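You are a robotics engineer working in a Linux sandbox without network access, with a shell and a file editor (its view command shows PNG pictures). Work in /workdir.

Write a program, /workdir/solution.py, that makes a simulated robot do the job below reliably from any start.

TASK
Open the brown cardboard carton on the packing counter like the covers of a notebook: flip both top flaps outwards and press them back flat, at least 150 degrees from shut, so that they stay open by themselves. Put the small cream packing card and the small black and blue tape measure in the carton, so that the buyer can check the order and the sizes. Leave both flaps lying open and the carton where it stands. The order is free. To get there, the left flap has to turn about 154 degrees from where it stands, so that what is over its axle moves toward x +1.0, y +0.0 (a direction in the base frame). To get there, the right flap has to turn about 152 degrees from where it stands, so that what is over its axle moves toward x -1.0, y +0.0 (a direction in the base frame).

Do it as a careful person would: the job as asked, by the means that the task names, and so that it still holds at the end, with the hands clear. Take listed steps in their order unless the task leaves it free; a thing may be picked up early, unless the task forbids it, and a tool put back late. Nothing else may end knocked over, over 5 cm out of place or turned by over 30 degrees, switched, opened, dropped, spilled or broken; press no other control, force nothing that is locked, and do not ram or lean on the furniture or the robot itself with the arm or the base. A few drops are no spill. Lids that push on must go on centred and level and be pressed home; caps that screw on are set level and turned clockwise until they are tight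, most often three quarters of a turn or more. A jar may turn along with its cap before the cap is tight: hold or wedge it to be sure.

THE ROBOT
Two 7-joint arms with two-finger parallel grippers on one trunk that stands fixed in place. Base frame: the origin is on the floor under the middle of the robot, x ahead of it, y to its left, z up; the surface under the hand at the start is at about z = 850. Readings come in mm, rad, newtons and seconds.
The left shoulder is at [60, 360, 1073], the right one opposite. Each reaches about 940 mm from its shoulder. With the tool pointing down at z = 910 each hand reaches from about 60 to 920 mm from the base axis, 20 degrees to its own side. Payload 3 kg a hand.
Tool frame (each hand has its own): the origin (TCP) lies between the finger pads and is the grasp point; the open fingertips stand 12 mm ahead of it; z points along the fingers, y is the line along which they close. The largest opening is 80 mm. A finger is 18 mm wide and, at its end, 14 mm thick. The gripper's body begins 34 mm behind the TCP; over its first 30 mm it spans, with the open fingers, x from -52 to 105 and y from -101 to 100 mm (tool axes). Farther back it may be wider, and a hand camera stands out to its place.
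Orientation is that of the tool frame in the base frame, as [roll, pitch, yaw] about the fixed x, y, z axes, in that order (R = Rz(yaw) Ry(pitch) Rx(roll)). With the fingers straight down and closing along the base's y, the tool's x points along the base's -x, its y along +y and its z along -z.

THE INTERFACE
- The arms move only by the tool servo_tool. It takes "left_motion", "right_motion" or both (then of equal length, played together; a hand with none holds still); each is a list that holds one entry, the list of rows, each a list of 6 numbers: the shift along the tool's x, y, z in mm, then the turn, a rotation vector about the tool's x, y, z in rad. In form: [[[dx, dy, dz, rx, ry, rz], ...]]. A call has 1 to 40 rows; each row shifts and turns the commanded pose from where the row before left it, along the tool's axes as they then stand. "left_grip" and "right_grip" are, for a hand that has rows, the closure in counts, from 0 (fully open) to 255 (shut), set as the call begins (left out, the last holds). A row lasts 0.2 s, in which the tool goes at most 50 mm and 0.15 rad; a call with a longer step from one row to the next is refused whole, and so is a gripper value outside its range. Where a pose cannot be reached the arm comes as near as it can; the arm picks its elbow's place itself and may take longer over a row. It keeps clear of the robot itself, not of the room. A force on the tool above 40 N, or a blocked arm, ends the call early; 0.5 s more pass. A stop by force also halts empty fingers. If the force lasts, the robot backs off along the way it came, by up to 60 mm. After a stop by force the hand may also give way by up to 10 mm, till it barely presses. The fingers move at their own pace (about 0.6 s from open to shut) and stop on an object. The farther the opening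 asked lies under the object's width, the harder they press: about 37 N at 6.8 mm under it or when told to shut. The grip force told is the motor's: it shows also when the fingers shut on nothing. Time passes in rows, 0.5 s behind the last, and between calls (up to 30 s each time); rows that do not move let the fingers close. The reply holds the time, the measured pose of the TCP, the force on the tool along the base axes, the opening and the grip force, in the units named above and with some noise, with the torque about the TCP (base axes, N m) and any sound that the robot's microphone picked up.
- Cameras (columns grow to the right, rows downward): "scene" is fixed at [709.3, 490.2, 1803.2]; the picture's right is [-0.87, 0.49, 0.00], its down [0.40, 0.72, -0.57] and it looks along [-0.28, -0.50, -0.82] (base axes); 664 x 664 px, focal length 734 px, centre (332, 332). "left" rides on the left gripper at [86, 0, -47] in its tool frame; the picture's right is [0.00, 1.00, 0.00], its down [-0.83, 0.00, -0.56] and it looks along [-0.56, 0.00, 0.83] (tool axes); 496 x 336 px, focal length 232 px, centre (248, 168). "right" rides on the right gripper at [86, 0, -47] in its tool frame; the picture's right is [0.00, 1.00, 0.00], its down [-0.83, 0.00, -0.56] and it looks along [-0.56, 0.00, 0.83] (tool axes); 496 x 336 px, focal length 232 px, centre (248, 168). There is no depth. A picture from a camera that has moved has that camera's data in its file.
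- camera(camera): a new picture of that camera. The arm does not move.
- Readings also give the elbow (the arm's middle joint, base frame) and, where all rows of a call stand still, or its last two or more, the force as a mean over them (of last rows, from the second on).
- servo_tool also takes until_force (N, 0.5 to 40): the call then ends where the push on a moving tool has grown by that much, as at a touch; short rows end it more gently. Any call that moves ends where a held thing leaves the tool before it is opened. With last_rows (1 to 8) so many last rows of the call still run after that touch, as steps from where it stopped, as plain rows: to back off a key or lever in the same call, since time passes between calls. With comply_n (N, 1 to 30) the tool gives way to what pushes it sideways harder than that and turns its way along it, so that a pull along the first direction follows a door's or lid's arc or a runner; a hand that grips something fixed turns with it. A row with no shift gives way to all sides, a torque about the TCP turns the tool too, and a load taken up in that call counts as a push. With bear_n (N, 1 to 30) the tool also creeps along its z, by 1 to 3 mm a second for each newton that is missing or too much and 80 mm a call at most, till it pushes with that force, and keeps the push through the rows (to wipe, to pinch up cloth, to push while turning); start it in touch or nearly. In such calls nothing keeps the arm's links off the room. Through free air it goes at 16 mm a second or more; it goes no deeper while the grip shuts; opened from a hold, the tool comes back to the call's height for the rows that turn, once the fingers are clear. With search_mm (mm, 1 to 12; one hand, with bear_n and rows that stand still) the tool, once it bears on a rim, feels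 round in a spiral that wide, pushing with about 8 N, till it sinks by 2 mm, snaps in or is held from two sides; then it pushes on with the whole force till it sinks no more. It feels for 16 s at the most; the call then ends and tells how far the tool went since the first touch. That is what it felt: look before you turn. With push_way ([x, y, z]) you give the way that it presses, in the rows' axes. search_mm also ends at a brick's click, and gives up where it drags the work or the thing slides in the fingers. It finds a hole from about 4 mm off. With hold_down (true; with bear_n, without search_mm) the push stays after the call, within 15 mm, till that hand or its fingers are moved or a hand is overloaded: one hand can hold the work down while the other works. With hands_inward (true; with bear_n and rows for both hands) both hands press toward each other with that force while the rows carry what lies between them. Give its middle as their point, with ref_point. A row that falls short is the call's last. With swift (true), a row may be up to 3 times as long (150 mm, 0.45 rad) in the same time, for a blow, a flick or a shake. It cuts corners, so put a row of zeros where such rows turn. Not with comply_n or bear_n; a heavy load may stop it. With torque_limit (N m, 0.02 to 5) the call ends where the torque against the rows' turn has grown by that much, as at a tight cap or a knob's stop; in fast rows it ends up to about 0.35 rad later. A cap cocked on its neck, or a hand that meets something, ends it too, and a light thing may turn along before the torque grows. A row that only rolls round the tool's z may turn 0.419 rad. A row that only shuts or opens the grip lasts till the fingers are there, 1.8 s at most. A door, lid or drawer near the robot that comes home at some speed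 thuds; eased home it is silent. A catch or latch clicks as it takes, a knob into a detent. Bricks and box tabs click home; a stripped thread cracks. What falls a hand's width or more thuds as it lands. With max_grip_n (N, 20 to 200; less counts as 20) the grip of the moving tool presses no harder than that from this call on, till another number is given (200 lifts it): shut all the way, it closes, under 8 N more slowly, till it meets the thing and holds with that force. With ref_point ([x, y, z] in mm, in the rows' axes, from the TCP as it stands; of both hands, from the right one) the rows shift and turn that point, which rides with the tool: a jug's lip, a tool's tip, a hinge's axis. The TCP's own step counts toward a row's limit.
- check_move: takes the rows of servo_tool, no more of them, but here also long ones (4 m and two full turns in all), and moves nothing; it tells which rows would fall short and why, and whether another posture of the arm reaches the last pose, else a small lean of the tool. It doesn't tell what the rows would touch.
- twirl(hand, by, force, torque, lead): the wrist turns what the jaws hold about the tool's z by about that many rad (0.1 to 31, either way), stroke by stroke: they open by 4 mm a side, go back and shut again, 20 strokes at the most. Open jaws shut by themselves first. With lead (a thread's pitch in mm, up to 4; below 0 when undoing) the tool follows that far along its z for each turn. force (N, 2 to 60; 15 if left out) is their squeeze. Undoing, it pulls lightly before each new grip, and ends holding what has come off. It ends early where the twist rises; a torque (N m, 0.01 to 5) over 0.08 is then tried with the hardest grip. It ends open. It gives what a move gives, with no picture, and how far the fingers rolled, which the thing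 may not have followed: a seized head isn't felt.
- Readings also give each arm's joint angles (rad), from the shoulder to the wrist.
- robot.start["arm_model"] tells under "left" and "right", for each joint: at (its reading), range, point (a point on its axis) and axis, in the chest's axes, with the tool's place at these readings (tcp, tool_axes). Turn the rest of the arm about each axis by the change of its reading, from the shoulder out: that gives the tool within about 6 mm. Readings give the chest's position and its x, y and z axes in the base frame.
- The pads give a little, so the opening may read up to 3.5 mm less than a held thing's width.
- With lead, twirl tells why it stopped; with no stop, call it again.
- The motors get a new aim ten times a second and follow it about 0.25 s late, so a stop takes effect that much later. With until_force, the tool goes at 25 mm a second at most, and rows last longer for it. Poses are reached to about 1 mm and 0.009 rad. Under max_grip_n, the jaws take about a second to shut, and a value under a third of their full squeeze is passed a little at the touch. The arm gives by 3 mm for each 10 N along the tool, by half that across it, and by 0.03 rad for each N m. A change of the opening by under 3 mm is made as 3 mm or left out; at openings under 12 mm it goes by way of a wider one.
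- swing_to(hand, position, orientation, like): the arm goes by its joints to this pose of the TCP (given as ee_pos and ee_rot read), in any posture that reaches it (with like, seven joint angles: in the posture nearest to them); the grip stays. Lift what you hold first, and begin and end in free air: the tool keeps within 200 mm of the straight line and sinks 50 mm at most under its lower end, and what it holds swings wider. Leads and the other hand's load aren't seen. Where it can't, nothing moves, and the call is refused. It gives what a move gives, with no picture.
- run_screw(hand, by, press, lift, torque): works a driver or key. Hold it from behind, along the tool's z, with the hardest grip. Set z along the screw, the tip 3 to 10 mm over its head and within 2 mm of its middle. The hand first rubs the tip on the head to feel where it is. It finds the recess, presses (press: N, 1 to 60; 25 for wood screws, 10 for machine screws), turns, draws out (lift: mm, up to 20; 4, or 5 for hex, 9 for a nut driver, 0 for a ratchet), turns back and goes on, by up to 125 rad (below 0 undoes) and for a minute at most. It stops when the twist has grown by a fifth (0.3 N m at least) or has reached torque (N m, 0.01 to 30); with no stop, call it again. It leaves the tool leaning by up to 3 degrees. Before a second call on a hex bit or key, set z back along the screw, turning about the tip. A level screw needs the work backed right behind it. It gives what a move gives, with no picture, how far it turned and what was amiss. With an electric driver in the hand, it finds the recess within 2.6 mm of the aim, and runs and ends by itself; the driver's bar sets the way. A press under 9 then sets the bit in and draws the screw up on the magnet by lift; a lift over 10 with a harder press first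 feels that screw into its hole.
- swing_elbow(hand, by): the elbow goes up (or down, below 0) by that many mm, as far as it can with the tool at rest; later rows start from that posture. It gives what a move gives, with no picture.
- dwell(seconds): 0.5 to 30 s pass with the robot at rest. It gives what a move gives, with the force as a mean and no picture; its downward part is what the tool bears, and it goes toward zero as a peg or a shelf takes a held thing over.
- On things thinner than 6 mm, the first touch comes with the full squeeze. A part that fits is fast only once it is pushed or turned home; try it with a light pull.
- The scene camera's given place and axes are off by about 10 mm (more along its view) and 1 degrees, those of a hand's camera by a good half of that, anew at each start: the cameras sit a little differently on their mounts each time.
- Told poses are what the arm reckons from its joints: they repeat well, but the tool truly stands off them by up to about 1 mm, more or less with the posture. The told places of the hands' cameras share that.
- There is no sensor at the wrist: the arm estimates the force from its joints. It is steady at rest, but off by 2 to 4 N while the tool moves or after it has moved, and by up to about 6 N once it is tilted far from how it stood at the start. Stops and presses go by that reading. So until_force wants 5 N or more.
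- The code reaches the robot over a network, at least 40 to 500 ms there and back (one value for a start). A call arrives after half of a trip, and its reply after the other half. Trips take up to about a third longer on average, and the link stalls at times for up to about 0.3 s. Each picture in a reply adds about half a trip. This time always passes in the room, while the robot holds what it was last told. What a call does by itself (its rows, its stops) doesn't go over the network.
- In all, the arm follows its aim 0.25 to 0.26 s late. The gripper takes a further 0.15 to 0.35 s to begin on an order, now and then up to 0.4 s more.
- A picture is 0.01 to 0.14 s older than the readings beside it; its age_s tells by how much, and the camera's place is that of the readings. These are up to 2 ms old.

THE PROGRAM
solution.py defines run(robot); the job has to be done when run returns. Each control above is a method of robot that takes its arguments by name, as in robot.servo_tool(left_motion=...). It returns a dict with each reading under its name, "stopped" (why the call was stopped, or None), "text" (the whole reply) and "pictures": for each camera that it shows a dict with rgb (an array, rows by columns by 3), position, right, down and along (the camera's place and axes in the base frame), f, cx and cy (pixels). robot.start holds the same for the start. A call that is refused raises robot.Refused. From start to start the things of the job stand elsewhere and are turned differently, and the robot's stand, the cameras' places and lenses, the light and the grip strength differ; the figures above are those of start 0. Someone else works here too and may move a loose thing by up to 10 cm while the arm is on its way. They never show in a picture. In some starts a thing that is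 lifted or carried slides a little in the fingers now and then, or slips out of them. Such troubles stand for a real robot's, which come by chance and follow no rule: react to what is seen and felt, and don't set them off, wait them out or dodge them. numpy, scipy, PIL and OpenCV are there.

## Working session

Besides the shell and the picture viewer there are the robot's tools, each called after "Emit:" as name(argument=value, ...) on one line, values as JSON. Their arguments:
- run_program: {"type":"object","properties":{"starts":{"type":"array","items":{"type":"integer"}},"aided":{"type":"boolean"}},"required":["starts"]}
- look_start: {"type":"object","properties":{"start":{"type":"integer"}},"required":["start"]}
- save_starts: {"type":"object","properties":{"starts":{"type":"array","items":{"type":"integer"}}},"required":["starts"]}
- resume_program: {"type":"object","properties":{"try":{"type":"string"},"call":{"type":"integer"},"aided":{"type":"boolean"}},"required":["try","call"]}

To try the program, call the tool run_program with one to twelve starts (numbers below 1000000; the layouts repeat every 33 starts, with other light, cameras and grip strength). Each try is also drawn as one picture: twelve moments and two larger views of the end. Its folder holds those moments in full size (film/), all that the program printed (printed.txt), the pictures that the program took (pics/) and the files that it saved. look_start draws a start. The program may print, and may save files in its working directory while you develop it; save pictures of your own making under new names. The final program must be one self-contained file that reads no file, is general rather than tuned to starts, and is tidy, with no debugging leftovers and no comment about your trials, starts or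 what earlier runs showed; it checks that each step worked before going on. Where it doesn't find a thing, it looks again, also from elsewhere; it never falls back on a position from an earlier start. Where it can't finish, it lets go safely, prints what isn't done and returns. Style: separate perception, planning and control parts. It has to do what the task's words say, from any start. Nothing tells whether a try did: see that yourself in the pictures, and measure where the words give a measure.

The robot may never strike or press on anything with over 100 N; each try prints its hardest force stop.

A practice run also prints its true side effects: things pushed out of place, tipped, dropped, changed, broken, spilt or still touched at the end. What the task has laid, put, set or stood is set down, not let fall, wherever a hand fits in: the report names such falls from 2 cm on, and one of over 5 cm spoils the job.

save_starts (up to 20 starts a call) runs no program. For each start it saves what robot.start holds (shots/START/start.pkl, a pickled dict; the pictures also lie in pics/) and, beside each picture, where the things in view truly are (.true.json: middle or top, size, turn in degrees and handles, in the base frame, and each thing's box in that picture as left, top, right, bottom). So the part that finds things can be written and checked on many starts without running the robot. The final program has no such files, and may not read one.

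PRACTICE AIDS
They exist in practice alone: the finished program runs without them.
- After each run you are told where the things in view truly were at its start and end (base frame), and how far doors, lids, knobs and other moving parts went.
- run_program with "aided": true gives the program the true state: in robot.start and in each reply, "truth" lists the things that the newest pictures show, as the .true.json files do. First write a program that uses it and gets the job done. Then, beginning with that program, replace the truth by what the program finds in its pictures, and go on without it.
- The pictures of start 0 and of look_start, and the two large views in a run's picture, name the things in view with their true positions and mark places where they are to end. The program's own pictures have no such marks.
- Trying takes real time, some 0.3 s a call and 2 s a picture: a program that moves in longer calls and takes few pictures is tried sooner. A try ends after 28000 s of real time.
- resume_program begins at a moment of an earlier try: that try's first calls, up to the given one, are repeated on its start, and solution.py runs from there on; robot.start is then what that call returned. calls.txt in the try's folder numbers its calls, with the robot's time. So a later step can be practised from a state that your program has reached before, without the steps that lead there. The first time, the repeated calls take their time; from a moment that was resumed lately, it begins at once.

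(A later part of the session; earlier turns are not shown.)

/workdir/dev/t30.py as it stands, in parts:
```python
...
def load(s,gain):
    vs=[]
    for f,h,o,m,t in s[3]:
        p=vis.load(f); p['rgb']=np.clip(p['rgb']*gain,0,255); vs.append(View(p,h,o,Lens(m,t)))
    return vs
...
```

View /tmp/s234.png

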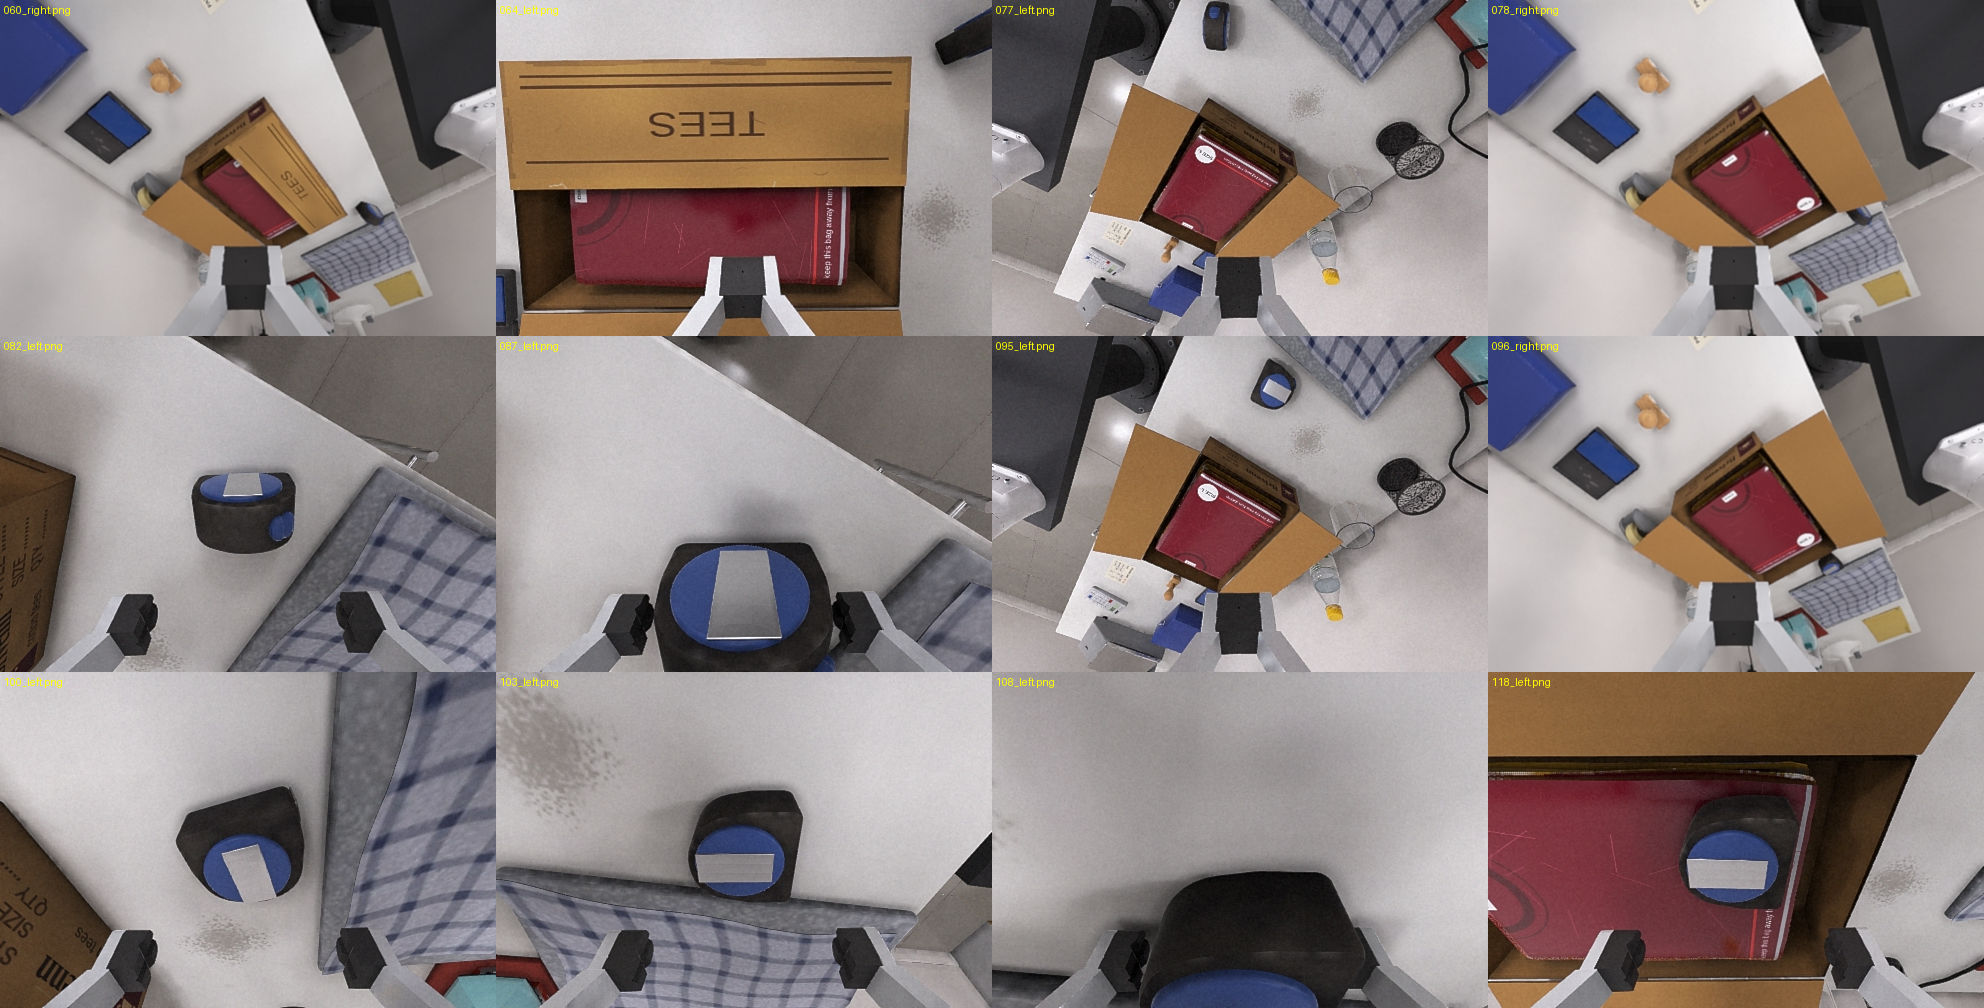

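View /tmp/s246.png

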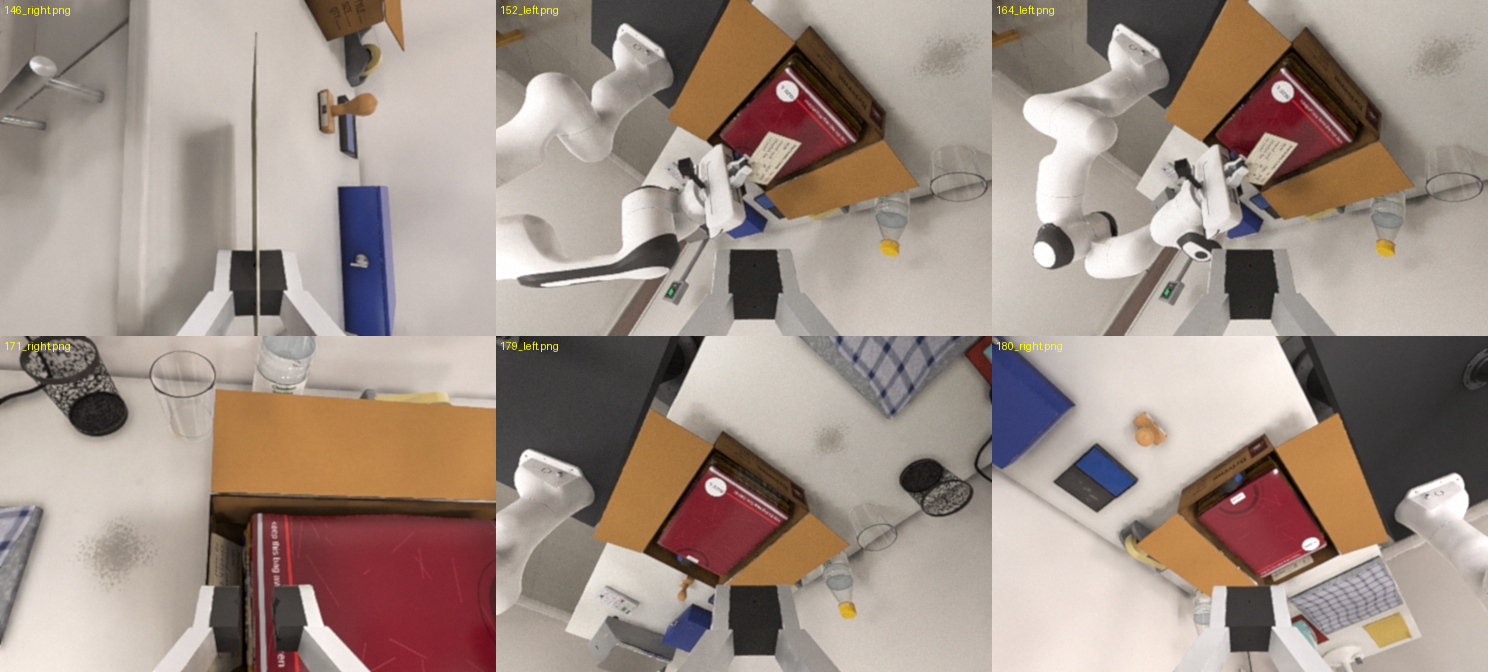

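```bash
cd /workdir; cat dev/mk.sh; cat dev/debug.py; cat dev/src/00_head.py; python3 - <<'E'
import json,glob
f=sorted(glob.glob('shots/*/pics/000_scene.true.json')+glob.glob('shots/*/*scene*.true.json'))
print(len(f),f[:2])
d=json.load(open(f[0]))
print(json.dumps(d)[:3000])
E
```

```text
cd /workdir; cat dev/src/*.py > solution.py; [ "$1" = clean ] || cat dev/debug.py >> solution.py; python3 -c "import ast;ast.parse(open('solution.py').read())"; wc -l solution.py


# ---- dev only
import time as _time, os as _os
np.set_printoptions(precision=1, suppress=True, linewidth=200)
_LOG=open('log.txt','w'); _TR={}; _N=Counter()
def _log(*a): print(*a,file=_LOG,flush=True)
class _Robot:
    def __init__(s,r): s.r=r; s.start=r.start; s.Refused=r.Refused; s.note(r.start); s.t=0
    def note(s,rep):
        t=rep.get('truth')
        if t:
            for x in (t.get('things',t) if isinstance(t,dict) else t): _TR[x['name']]=x
    def __getattr__(s,name):
        def call(**k):
            _N['all']+=1; rep=getattr(s.r,name)(**k); s.note(rep); _N[name]+=1
            if name=='check_move':
                if 'fall short' in rep['text']: _log('      check',rep['text'].split('(',1)[-1][:90].replace('\n',' '))
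            elif name!='camera':
                hs=[h for h in HANDS if h+'_motion' in k or k.get('hand')==h]
                if len(hs)==1:
                    h=hs[0]; _log('      #%d %5.1f %s'%(_N['all'],rep['time'],h[0]),len(k.get(h+'_motion',[[]])[0]),np.array(rep[h+'_ee_pos']),'F',rep[h+'_ft_force'],'w',rep[h+'_gripper_width'],'q',np.array(rep[h+'_joint angles']),'ez',rep[h+'_elbow'][2],(rep['stopped'] or '')[:110],*[x for x in rep if 'sound' in x and rep[x]])
            return rep
        return call
def _T(k):
    r=[t for n,t in _TR.items() if k in n]; return r[0] if r else None
import pickle as _pk, dataclasses as _dc
_REC=[]
_view=Arms.view
def _v(self,hand,reply):
    v=_view(self,hand,reply); v.tag=(_N['camera'],hand,self.opening(hand)); v.arms=self; return v
Arms.view=_v
def _plain(x):
    if _dc.is_dataclass(x): return (type(x).__name__,{f.name:_plain(getattr(x,f.name)) for f in _dc.fields(x)})
    return x
def _rec(name,views,a,r):
    _REC.append(dict(fn=name,views=[v.tag+tuple(v.arms.lenses[v.hand]) for v in views],args=[_plain(x) for x in a],res=_plain(r),truth=copy.deepcopy(_TR)))
def _wrap(name):
    f=globals()[name]
    def g(views,*a):
        t0=_time.time(); r=f(views,*a); s=''; _rec(name,views,a,r)
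        if r and name=='find_carton':
            s=np.array([r.x,r.y,*np.degrees([r.yaw,r.plus_angle,r.minus_angle])]); t=_T('carton')
            if t: s=f"{s} err {np.array([r.x-t['centre'][0],r.y-t['centre'][1],np.degrees(folded(r.yaw-deg(t['yaw'])))])} true {_T('left flap')['now']} {_T('right flap')['now']}"
        elif r and name=='find_bottle':
            t=_T('water bottle'); s=f"{r.middle[:2]} true {t and (t['centre'],t['tilt'])}"
        elif r:
            t=_T('packing card' if name=='find_card' else 'tape measure'); s=f"{r.middle} {np.degrees(r.yaw):.0f} {getattr(r,'upright','')}"
            if t: s+=f" err {np.array([*(r.middle-t['centre']),np.degrees(folded(r.yaw-deg(t['yaw']+90*(name=='find_card'))))])}"
        _log('   ','[%d]'%(len(_REC)-1),name,len(views),s or None,'%.1fs'%(_time.time()-t0)); return r
    globals()[name]=g
for _n in ('find_carton','find_card','find_tape','find_bottle'): _wrap(_n)
FINDERS.update(tape=find_tape,card=find_card,carton=find_carton,bottle=find_bottle)
_fh=find_held_card
def find_held_card(view,pose):
    r=_fh(view,pose); held=scooped_card(1); k=_T('packing card')
    _REC.append(dict(fn='find_held_card',views=[view.tag+tuple(view.arms.lenses[view.hand])],args=[tuple(pose),held],res=r,truth=copy.deepcopy(_TR)))
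    f=lambda h:(pose.placed(h).mean(0),np.round(pose.placed(h)[:,2].min(),1))
    _log('    [%d] held'%(len(_REC)-1),'seen',*(f(r) if r is not None else [None]),'true',k and (k['centre'],k['foot_top_z'][0])); return r
_choose=Job.choose
def _c(self,plans,load=None):
    t0=_time.time(); p,r=_choose(self,plans,load); _log('    plan',p.hand,p.start.position,'z',np.round(p.start.axes[:,2],2).tolist(),'cost %.0f room %.0f open %.0f'%(p.cost,p.room,p.opening),'%.1fs'%(_time.time()-t0)); return p,r
Job.choose=_c
for _n in ('open_flap','put_tape','put_card','wipe_card','take_stock','shift_bottle'):
    def _mk(n,f):
        def g(self,*a,**k):
            _log(n,*a)
            try: return f(self,*a,**k)
            except Setback as e: _log('  SETBACK',e); raise
        return g
    setattr(Job,_n,_mk(_n,getattr(Job,_n)))
_grip=Arms.grip
def _g(self,hand,opening):
    def show(tag):
        rep=self.robot.r.camera(camera='scene'); self.robot.note(rep); _N['camera']+=1; k=_T('packing card'); _log('    card',tag,k['centre'],k['tilt'],k['foot_top_z'])
    card=opening==AJAR and _TR and self.opening(hand)<5
    if card: show('before')
    _grip(self,hand,opening)
    if card: show('after')
Arms.grip=_g
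_mv=Arms.move
def _m(self,hand,path,step=FAST,*a,**k):
    if _TR and len(path)==1 and step==SLOW and 8<self.opening(hand)<16:
        for p in path:
            _mv(self,hand,[p],step,*a,**k); rep=self.robot.r.camera(camera='scene'); self.robot.note(rep); _N['camera']+=1; c=_T('packing card'); _log('    card out',c['centre'],c['tilt'],c['foot_top_z'])
    else: _mv(self,hand,path,step,*a,**k)
Arms.move=_m
_run=run
def run(robot):
    t0=_time.time()
    try: _run(_Robot(robot))
    finally: _pk.dump(_REC,open('rec.pkl','wb'))
    _log('END',dict(_N),'%.0fs'%(_time.time()-t0))
"""Open the carton and put the tape measure and the packing card in it.

A flap is hooked with the shut fingers and swung over; if the water bottle stands in its way, that
is first stood a little aside. The tape measure and the card are stood in the two free ends of the
carton, between the shirts and the wall. If an open flap would cover the tape measure, it waits on
the shirts till that flap is open. The card is slid part way over the counter's edge and taken by
its faces. After each step the hands stand back and look, and what they see decides the next step.

Units are mm, rad and N, in the robot's base frame unless said otherwise.
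"""
import copy
import itertools
from collections import Counter
from contextlib import contextmanager, suppress
from dataclasses import dataclass, replace
from functools import cache, partial
from typing import NamedTuple

import cv2
import numpy as np
from scipy import ndimage
from scipy.optimize import least_squares
from scipy.spatial import cKDTree
from scipy.spatial.transform import Rotation

deg = np.radians
AHEAD, LEFT, UP = np.eye(3)
CIRCLE = np.array([(np.cos(angle), np.sin(angle), 0.0) for angle in np.arange(16) * np.pi / 8])
HANDS = ("left", "right")
OTHER = {"left": "right", "right": "left"}
SAME_PLACE = 9.0                            # how far apart two sightings of a thing that has not moved may be

# The counter and the things of the job.
TOP = 850.0
HANDLE_DEPTH, HANDLE_TOP = 40.0, TOP - 48   # the cupboard handles below the counter's edge
HALF_WIDTH, HALF_LENGTH = 118.5, 185.0      # the carton, across and along its hinges
FLOOR, SHIRTS, RIM, HINGE = TOP + 3, TOP + 79, TOP + 89, TOP + 91
SHIRTS_HALF_WIDTH, SHIRTS_HALF_LENGTH = 108.0, 138.0
END_PLACE = 163.0                           # along the carton: amid the free end between the shirts and the wall
FLAP_WIDTH, FLAP_HALF_LENGTH, BOARD = 114.0, 183.0, 3.0
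FLAP_FLAT = deg(166)                        # where a flap is left
FLAP_OPEN = deg(157)                        # the 150 degrees asked for, and a margin for measuring
CARD_LENGTH, CARD_WIDTH = 127.0, 76.0
TAPE_LENGTH, TAPE_THICKNESS, TAPE_HEIGHT = 72.0, 32.0, 67.0
BOTTLE_RADIUS, BOTTLE_SHOULDER = 32.0, TOP + 155
CAP_RADIUS, CAP_FOOT, CAP_TOP = 16.0, TOP + 197, TOP + 216

# The hand, in its tool frame.
SHUT, AJAR, WIDE = 0.0, 13.0, 80.0
TIP, FINGER_HALF_WIDTH = 12.0, 9.0
CAMERA_PLACE = np.array([86.0, 0.0, -47.0])
CAMERA_PITCH = deg(34.3)
CAMERA_AXES = np.array([[0.0, -np.cos(CAMERA_PITCH), -np.sin(CAMERA_PITCH)],
                        [1.0, 0.0, 0.0],
                        [0.0, -np.sin(CAMERA_PITCH), np.cos(CAMERA_PITCH)]])
PADS = (np.array([9.0, 0.0, -2.6]) - CAMERA_PLACE) @ CAMERA_AXES    # their middle as the camera sees it, in its axes


class Setback(Exception):
    """A step did not work out; the job takes stock and goes on from what it then sees."""


class Lost(Setback):
    """The fingers hold nothing."""


# ======================================================================================
# Geometry
# ======================================================================================

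def unit(vector):
    return vector / np.linalg.norm(vector, axis=-1, keepdims=True)


def heading(yaw):
    return np.array([np.cos(yaw), np.sin(yaw), 0.0])


def folded(yaw):
    """The same line's direction, within a quarter turn of 0."""
    return (yaw + np.pi / 2) % np.pi - np.pi / 2


def yaw_between(a, b):
    """The turn about the upright from one direction to another, seen from above."""
    return np.arctan2(np.cross(a, b)[2], a[:2] @ b[:2])


def turn(rotation_vector):
    return Rotation.from_rotvec(rotation_vector).as_matrix()


def frame(z, x):
    """The axes whose z is given and whose x is as near to the given one as it can be."""
    z = unit(z)
    x = unit(x - z * (x @ z))
    return np.column_stack([x, np.cross(z, x), z])


def at_height(point, z):
    return np.array([point[0], point[1], z])


def rectangle(middle, half_a, half_b):
    return np.array([middle + i * half_a + j * half_b for i, j in ((-1, -1), (1, -1), (1, 1), (-1, 1))])


def patch(corners, pitch=10.0):
    """A grid of points on a parallelogram."""
    side_a, side_b = corners[1] - corners[0], corners[3] - corners[0]
    a, b = (np.linspace(0, 1, int(np.linalg.norm(side) / pitch) + 2) for side in (side_a, side_b))
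    return (corners[0] + a[:, None, None] * side_a + b[None, :, None] * side_b).reshape(-1, 3)


class Pose(NamedTuple):
    position: np.ndarray
    axes: np.ndarray

    def shifted(self, shift):
        return Pose(self.position + shift, self.axes)

    def carried(self, thing, goal):
        """This pose, moved along with a thing that goes to its goal."""
        rotation = turn((goal.yaw - thing.yaw) * UP)
        return Pose(goal.middle + rotation @ (self.position - thing.middle), rotation @ self.axes)

    def local(self, points):
        return (points - self.position) @ self.axes

    def placed(self, points):
        return self.position + points @ self.axes.T

    def turn_to(self, other):
        """The rotation vector, in this pose's axes, that leads to the other's axes."""
        return Rotation.from_matrix(self.axes.T @ other.axes).as_rotvec()

    def distance(self, other):
        """A measure in mm of both shift and turn."""
        return np.linalg.norm(other.position - self.position) + 100 * np.linalg.norm(self.turn_to(other))


def in_steps(path, step, angle):
    """The poses that divide a path into steps no longer than these, without its first."""
    poses = []
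    for a, b in zip(path, path[1:]):
        shift, twist = b.position - a.position, a.turn_to(b)
        count = int(max(np.linalg.norm(shift) / step, np.linalg.norm(twist) / angle)) + 1
        poses += [Pose(a.position + shift * part, a.axes @ turn(twist * part))
                  for part in np.arange(1, count + 1) / count]
    return poses


@dataclass(frozen=True)
class Carton:
    """Flap `side` (+1 or -1) has its hinge at side * HALF_WIDTH along `across`."""
    x: float
    y: float
    yaw: float
    plus_angle: float
    minus_angle: float

    @property
    def middle(self):
        return self.point(0, 0, TOP)

    @property
    def across(self):
        return heading(self.yaw)

    @property
    def along(self):
        return heading(self.yaw + np.pi / 2)

    def point(self, across, along, z):
        return np.array([self.x, self.y, z]) + across * self.across + along * self.along

    def local(self, points):
        """Coordinates across and along, from the middle."""
        return (points - self.middle) @ np.column_stack([self.across, self.along])

    def angle(self, side):
        return self.plus_angle if side > 0 else self.minus_angle

    def with_angle(self, side, angle):
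        return replace(self, **{"plus_angle" if side > 0 else "minus_angle": angle})

    def flap(self, side):
        half = FLAP_WIDTH / 2 * (UP * np.sin(self.angle(side)) - side * self.across * np.cos(self.angle(side)))
        return rectangle(self.point(side * HALF_WIDTH, 0, HINGE) + half, half, FLAP_HALF_LENGTH * self.along)

    def bears(self, thing):
        """Whether a thing's middle is over the inside of the carton, or of an open flap."""
        across, along = self.local(thing.middle)
        width = HALF_WIDTH + FLAP_WIDTH * max(0, -np.cos(self.angle(across)))
        return abs(across) < width and abs(along) < HALF_LENGTH and self.angle(across) > deg(60)

    def holds(self, thing):
        """Whether a thing lies within the walls, with no part of it on a flap."""
        return self.bears(thing) and np.abs(self.local(thing.hull())[:, 0]).max() < HALF_WIDTH + 2

    def sweep_gap(self, point):
        """How far a point is, seen from above, from the carton with its flaps open; below 0 within them."""
        beyond = np.abs(self.local(point)) - [HALF_WIDTH - FLAP_WIDTH * np.cos(FLAP_FLAT), FLAP_HALF_LENGTH]
        return np.linalg.norm(np.maximum(beyond, 0)) + min(beyond.max(), 0)

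    def draped(self, points):
        """The points, let down on the shirts or on an open flap."""
        across = self.local(points)[..., :1]
        out, slope = np.abs(across) - HALF_WIDTH, -np.tan(np.where(across > 0, self.plus_angle, self.minus_angle))
        z = np.interp(out, (-5, 0), (SHIRTS, HINGE + BOARD / 2)) + np.maximum(out, 0) * np.clip(slope, 0, 1)
        return np.concatenate([points[..., :2], z], axis=-1)

    def shirts(self):
        """Points on top of the shirts, short of their rounded ends."""
        halves = SHIRTS_HALF_WIDTH * self.across, (SHIRTS_HALF_LENGTH - 20) * self.along
        return patch(rectangle(self.point(0, 0, SHIRTS), *halves), 20.0)

    def outline(self, z):
        return rectangle(self.point(0, 0, z), HALF_WIDTH * self.across, HALF_LENGTH * self.along)

    def hulls(self):
        return [np.concatenate([self.outline(TOP), self.outline(HINGE)]), self.flap(1), self.flap(-1)]

    def may_hide(self, point, eye):
        """False if both lie beyond the same end or side of the carton."""
        extent, both = self.local(np.concatenate(self.hulls())), self.local(np.array([point, eye]))
        return not np.any((both > extent.max(0)).all(0) | (both < extent.min(0)).all(0))

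    def points(self):
        foot, rim = self.outline(TOP), self.outline(RIM)
        faces = [np.array([foot[i - 1], foot[i], rim[i], rim[i - 1]]) for i in range(4)]
        faces += [self.flap(side) + BOARD / 2 * UP for side in (-1, 1)]
        return np.concatenate([patch(face, 12.0) for face in faces])


@dataclass(frozen=True)
class Card:
    """It lies flat at height `level`, or stands on the carton's FLOOR; `yaw` is the direction of its short sides."""
    x: float
    y: float
    yaw: float
    level: float

    @property
    def middle(self):
        return np.array([self.x, self.y, self.level + 0.5])

    def hull(self, margin=0.0):
        return rectangle(self.middle, (CARD_WIDTH / 2 - margin) * heading(self.yaw),
                         (CARD_LENGTH / 2 - margin) * heading(self.yaw + np.pi / 2))

    def gaps(self, points):
        """How far the points are from the card's outline, seen from above; below 0 within it."""
        local = (points - self.middle) @ np.column_stack([heading(self.yaw), heading(self.yaw + np.pi / 2)])
        return np.max(np.abs(local) - np.array([CARD_WIDTH, CARD_LENGTH]) / 2, axis=1)


@dataclass(frozen=True)
class Tape:
    """The D-shaped case stands on its flat base or lies on a side; `yaw` is the direction of its length."""
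    x: float
    y: float
    yaw: float
    level: float
    upright: bool

    @property
    def middle(self):
        return np.array([self.x, self.y, self.level + (TAPE_HEIGHT if self.upright else TAPE_THICKNESS) / 2])

    def hull(self):
        case = np.concatenate([CIRCLE[:9], [(-1, -1, 0), (1, -1, 0)]]) * [TAPE_LENGTH / 2 - 1, TAPE_HEIGHT / 2, 0]
        boss = 24 * CIRCLE[::2] + 2.5 * UP
        half = np.concatenate([case, boss]) + (TAPE_THICKNESS / 2 - 1) * UP
        sideways = heading(self.yaw + np.pi / 2)
        axes = np.array([heading(self.yaw), *((UP, sideways) if self.upright else (sideways, UP))])
        return self.middle + np.concatenate([half, half * [1, 1, -1]]) @ axes


@dataclass(frozen=True)
class Bottle:
    """The water bottle, which may stand in the way of a flap. It is seen and held by its cap."""
    x: float
    y: float

    @property
    def middle(self):
        return np.array([self.x, self.y, (CAP_FOOT + CAP_TOP) / 2])

    def rings(self, heights):
        radii = np.interp(heights, (BOTTLE_SHOULDER, CAP_FOOT), (BOTTLE_RADIUS, CAP_RADIUS))
        return np.concatenate([at_height(self.middle, z) + radius * CIRCLE for z, radius in zip(heights, radii)])

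    def hull(self):
        return self.rings((CAP_FOOT, CAP_TOP))

    def points(self):
        return self.rings(np.linspace(TOP, CAP_TOP, 12))


@dataclass
class Scene:
    """What is known of the room."""
    edge: float
    wall: float
    carton: Carton
    shoulders: dict
    unseen: set                     # the things whose place is None or a guess, till they are seen again
    clutter: np.ndarray = None      # points in the other things that stand on the counter
    marks: np.ndarray = None        # points where the counter is not bare
    card: Card = None
    tape: Tape = None
    bottle: Bottle = None
    bottle_goal: Bottle = None      # where it has to go, if it stands in the way

    def known(self, name):
        return None if name in self.unseen else getattr(self, name)

    def guess(self, name, thing):
        setattr(self, name, thing)
        self.unseen.add(name)

    def stowed(self, name):
        """Whether a thing has been seen standing in an end of the carton, where it stays."""
        return getattr(self.known(name), "level", None) == FLOOR

    def free_ends(self, name):
        """The ends of the carton that this thing leaves free."""
        taken = np.sign(self.carton.local(self.known(name).middle)[1]) if self.stowed(name) else 0
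        return [end for end in (-1, 1) if end != taken]

    def packed(self, name):
        return name not in self.unseen and self.carton.holds(getattr(self, name))


40 ['shots/0/pics/000_scene.true.json', 'shots/1/pics/000_scene.true.json']
{"time_s": 0.0, "things": [{"name": "left flap", "centre": [582.0, 100.0, 952.0], "handles": [[530.0, 100.0, 963.0]], "moves": "turns", "axis": [0.0, 1.0, 0.0], "pivot": [638.0, 100.0, 941.0], "now": 10.8, "shut_open": [0.0, 170.0], "box": [171, 320, 380, 606]}, {"name": "right flap", "centre": [458.0, 100.0, 954.0], "handles": [[509.0, 100.0, 967.0]], "moves": "turns", "axis": [0.0, -1.0, 0.0], "pivot": [401.0, 100.0, 941.0], "now": 12.9, "shut_open": [0.0, 170.0], "box": [252, 295, 448, 546]}, {"name": "packing card", "centre": [410.0, -320.0, 850.0], "size": [127.0, 76.0, 1.0], "yaw": -90.0, "tilt": 0, "foot_top_z": [850.0, 851.0], "box": [218, 200, 290, 265]}, {"name": "unsealed red-marked Brivenn t-shirt carton", "centre": [520.0, 100.0, 895.0], "size": [237.0, 370.0, 89.0], "yaw": -180.0, "tilt": 0, "foot_top_z": [850.0, 939.0], "box": [174, 325, 439, 624]}, {"name": "tape measure", "centre": [413.0, 384.0, 883.0], "size": [72.0, 32.0, 67.0], "yaw": -16.0, "tilt": 1, "foot_top_z": [850.0, 917.0], "box": [464, 577, 531, 626]}, {"name": "rubber stamp", "centre": [580.0, -230.0, 889.0], "size": [62.0, 32.0, 78.0], "yaw": -90.0, "tilt": 0, "foot_top_z": [850.0, 928.0], "handles": [[580.0, -230.0, 911.0]], "box": [163, 274, 196, 324]}, {"name": "lid", "centre": [800.0, 200.0, 1060.0], "size": [32.0, 32.0, 13.0], "yaw": -90.0, "tilt": 0, "foot_top_z": [1053.0, 1066.0], "box": [87, 564, 121, 600]}, {"name": "bagged t-shirt", "centre": [518.0, 98.0, 917.0], "corners": [[423.0, 237.0, 909.0], [419.0, -35.0, 909.0], [613.0, -40.0, 923.0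], [621.0, 234.0, 908.0]], "top_z": 930.0, "box": [265, 352, 376, 531]}, {"name": "ink pad", "centre": [760.0, -220.0, 858.0], "size": [110.0, 144.0, 16.0], "yaw": -90.0, "tilt": 0, "foot_top_z": [850.0, 866.0], "box": [14, 309, 129, 406]}]}
```

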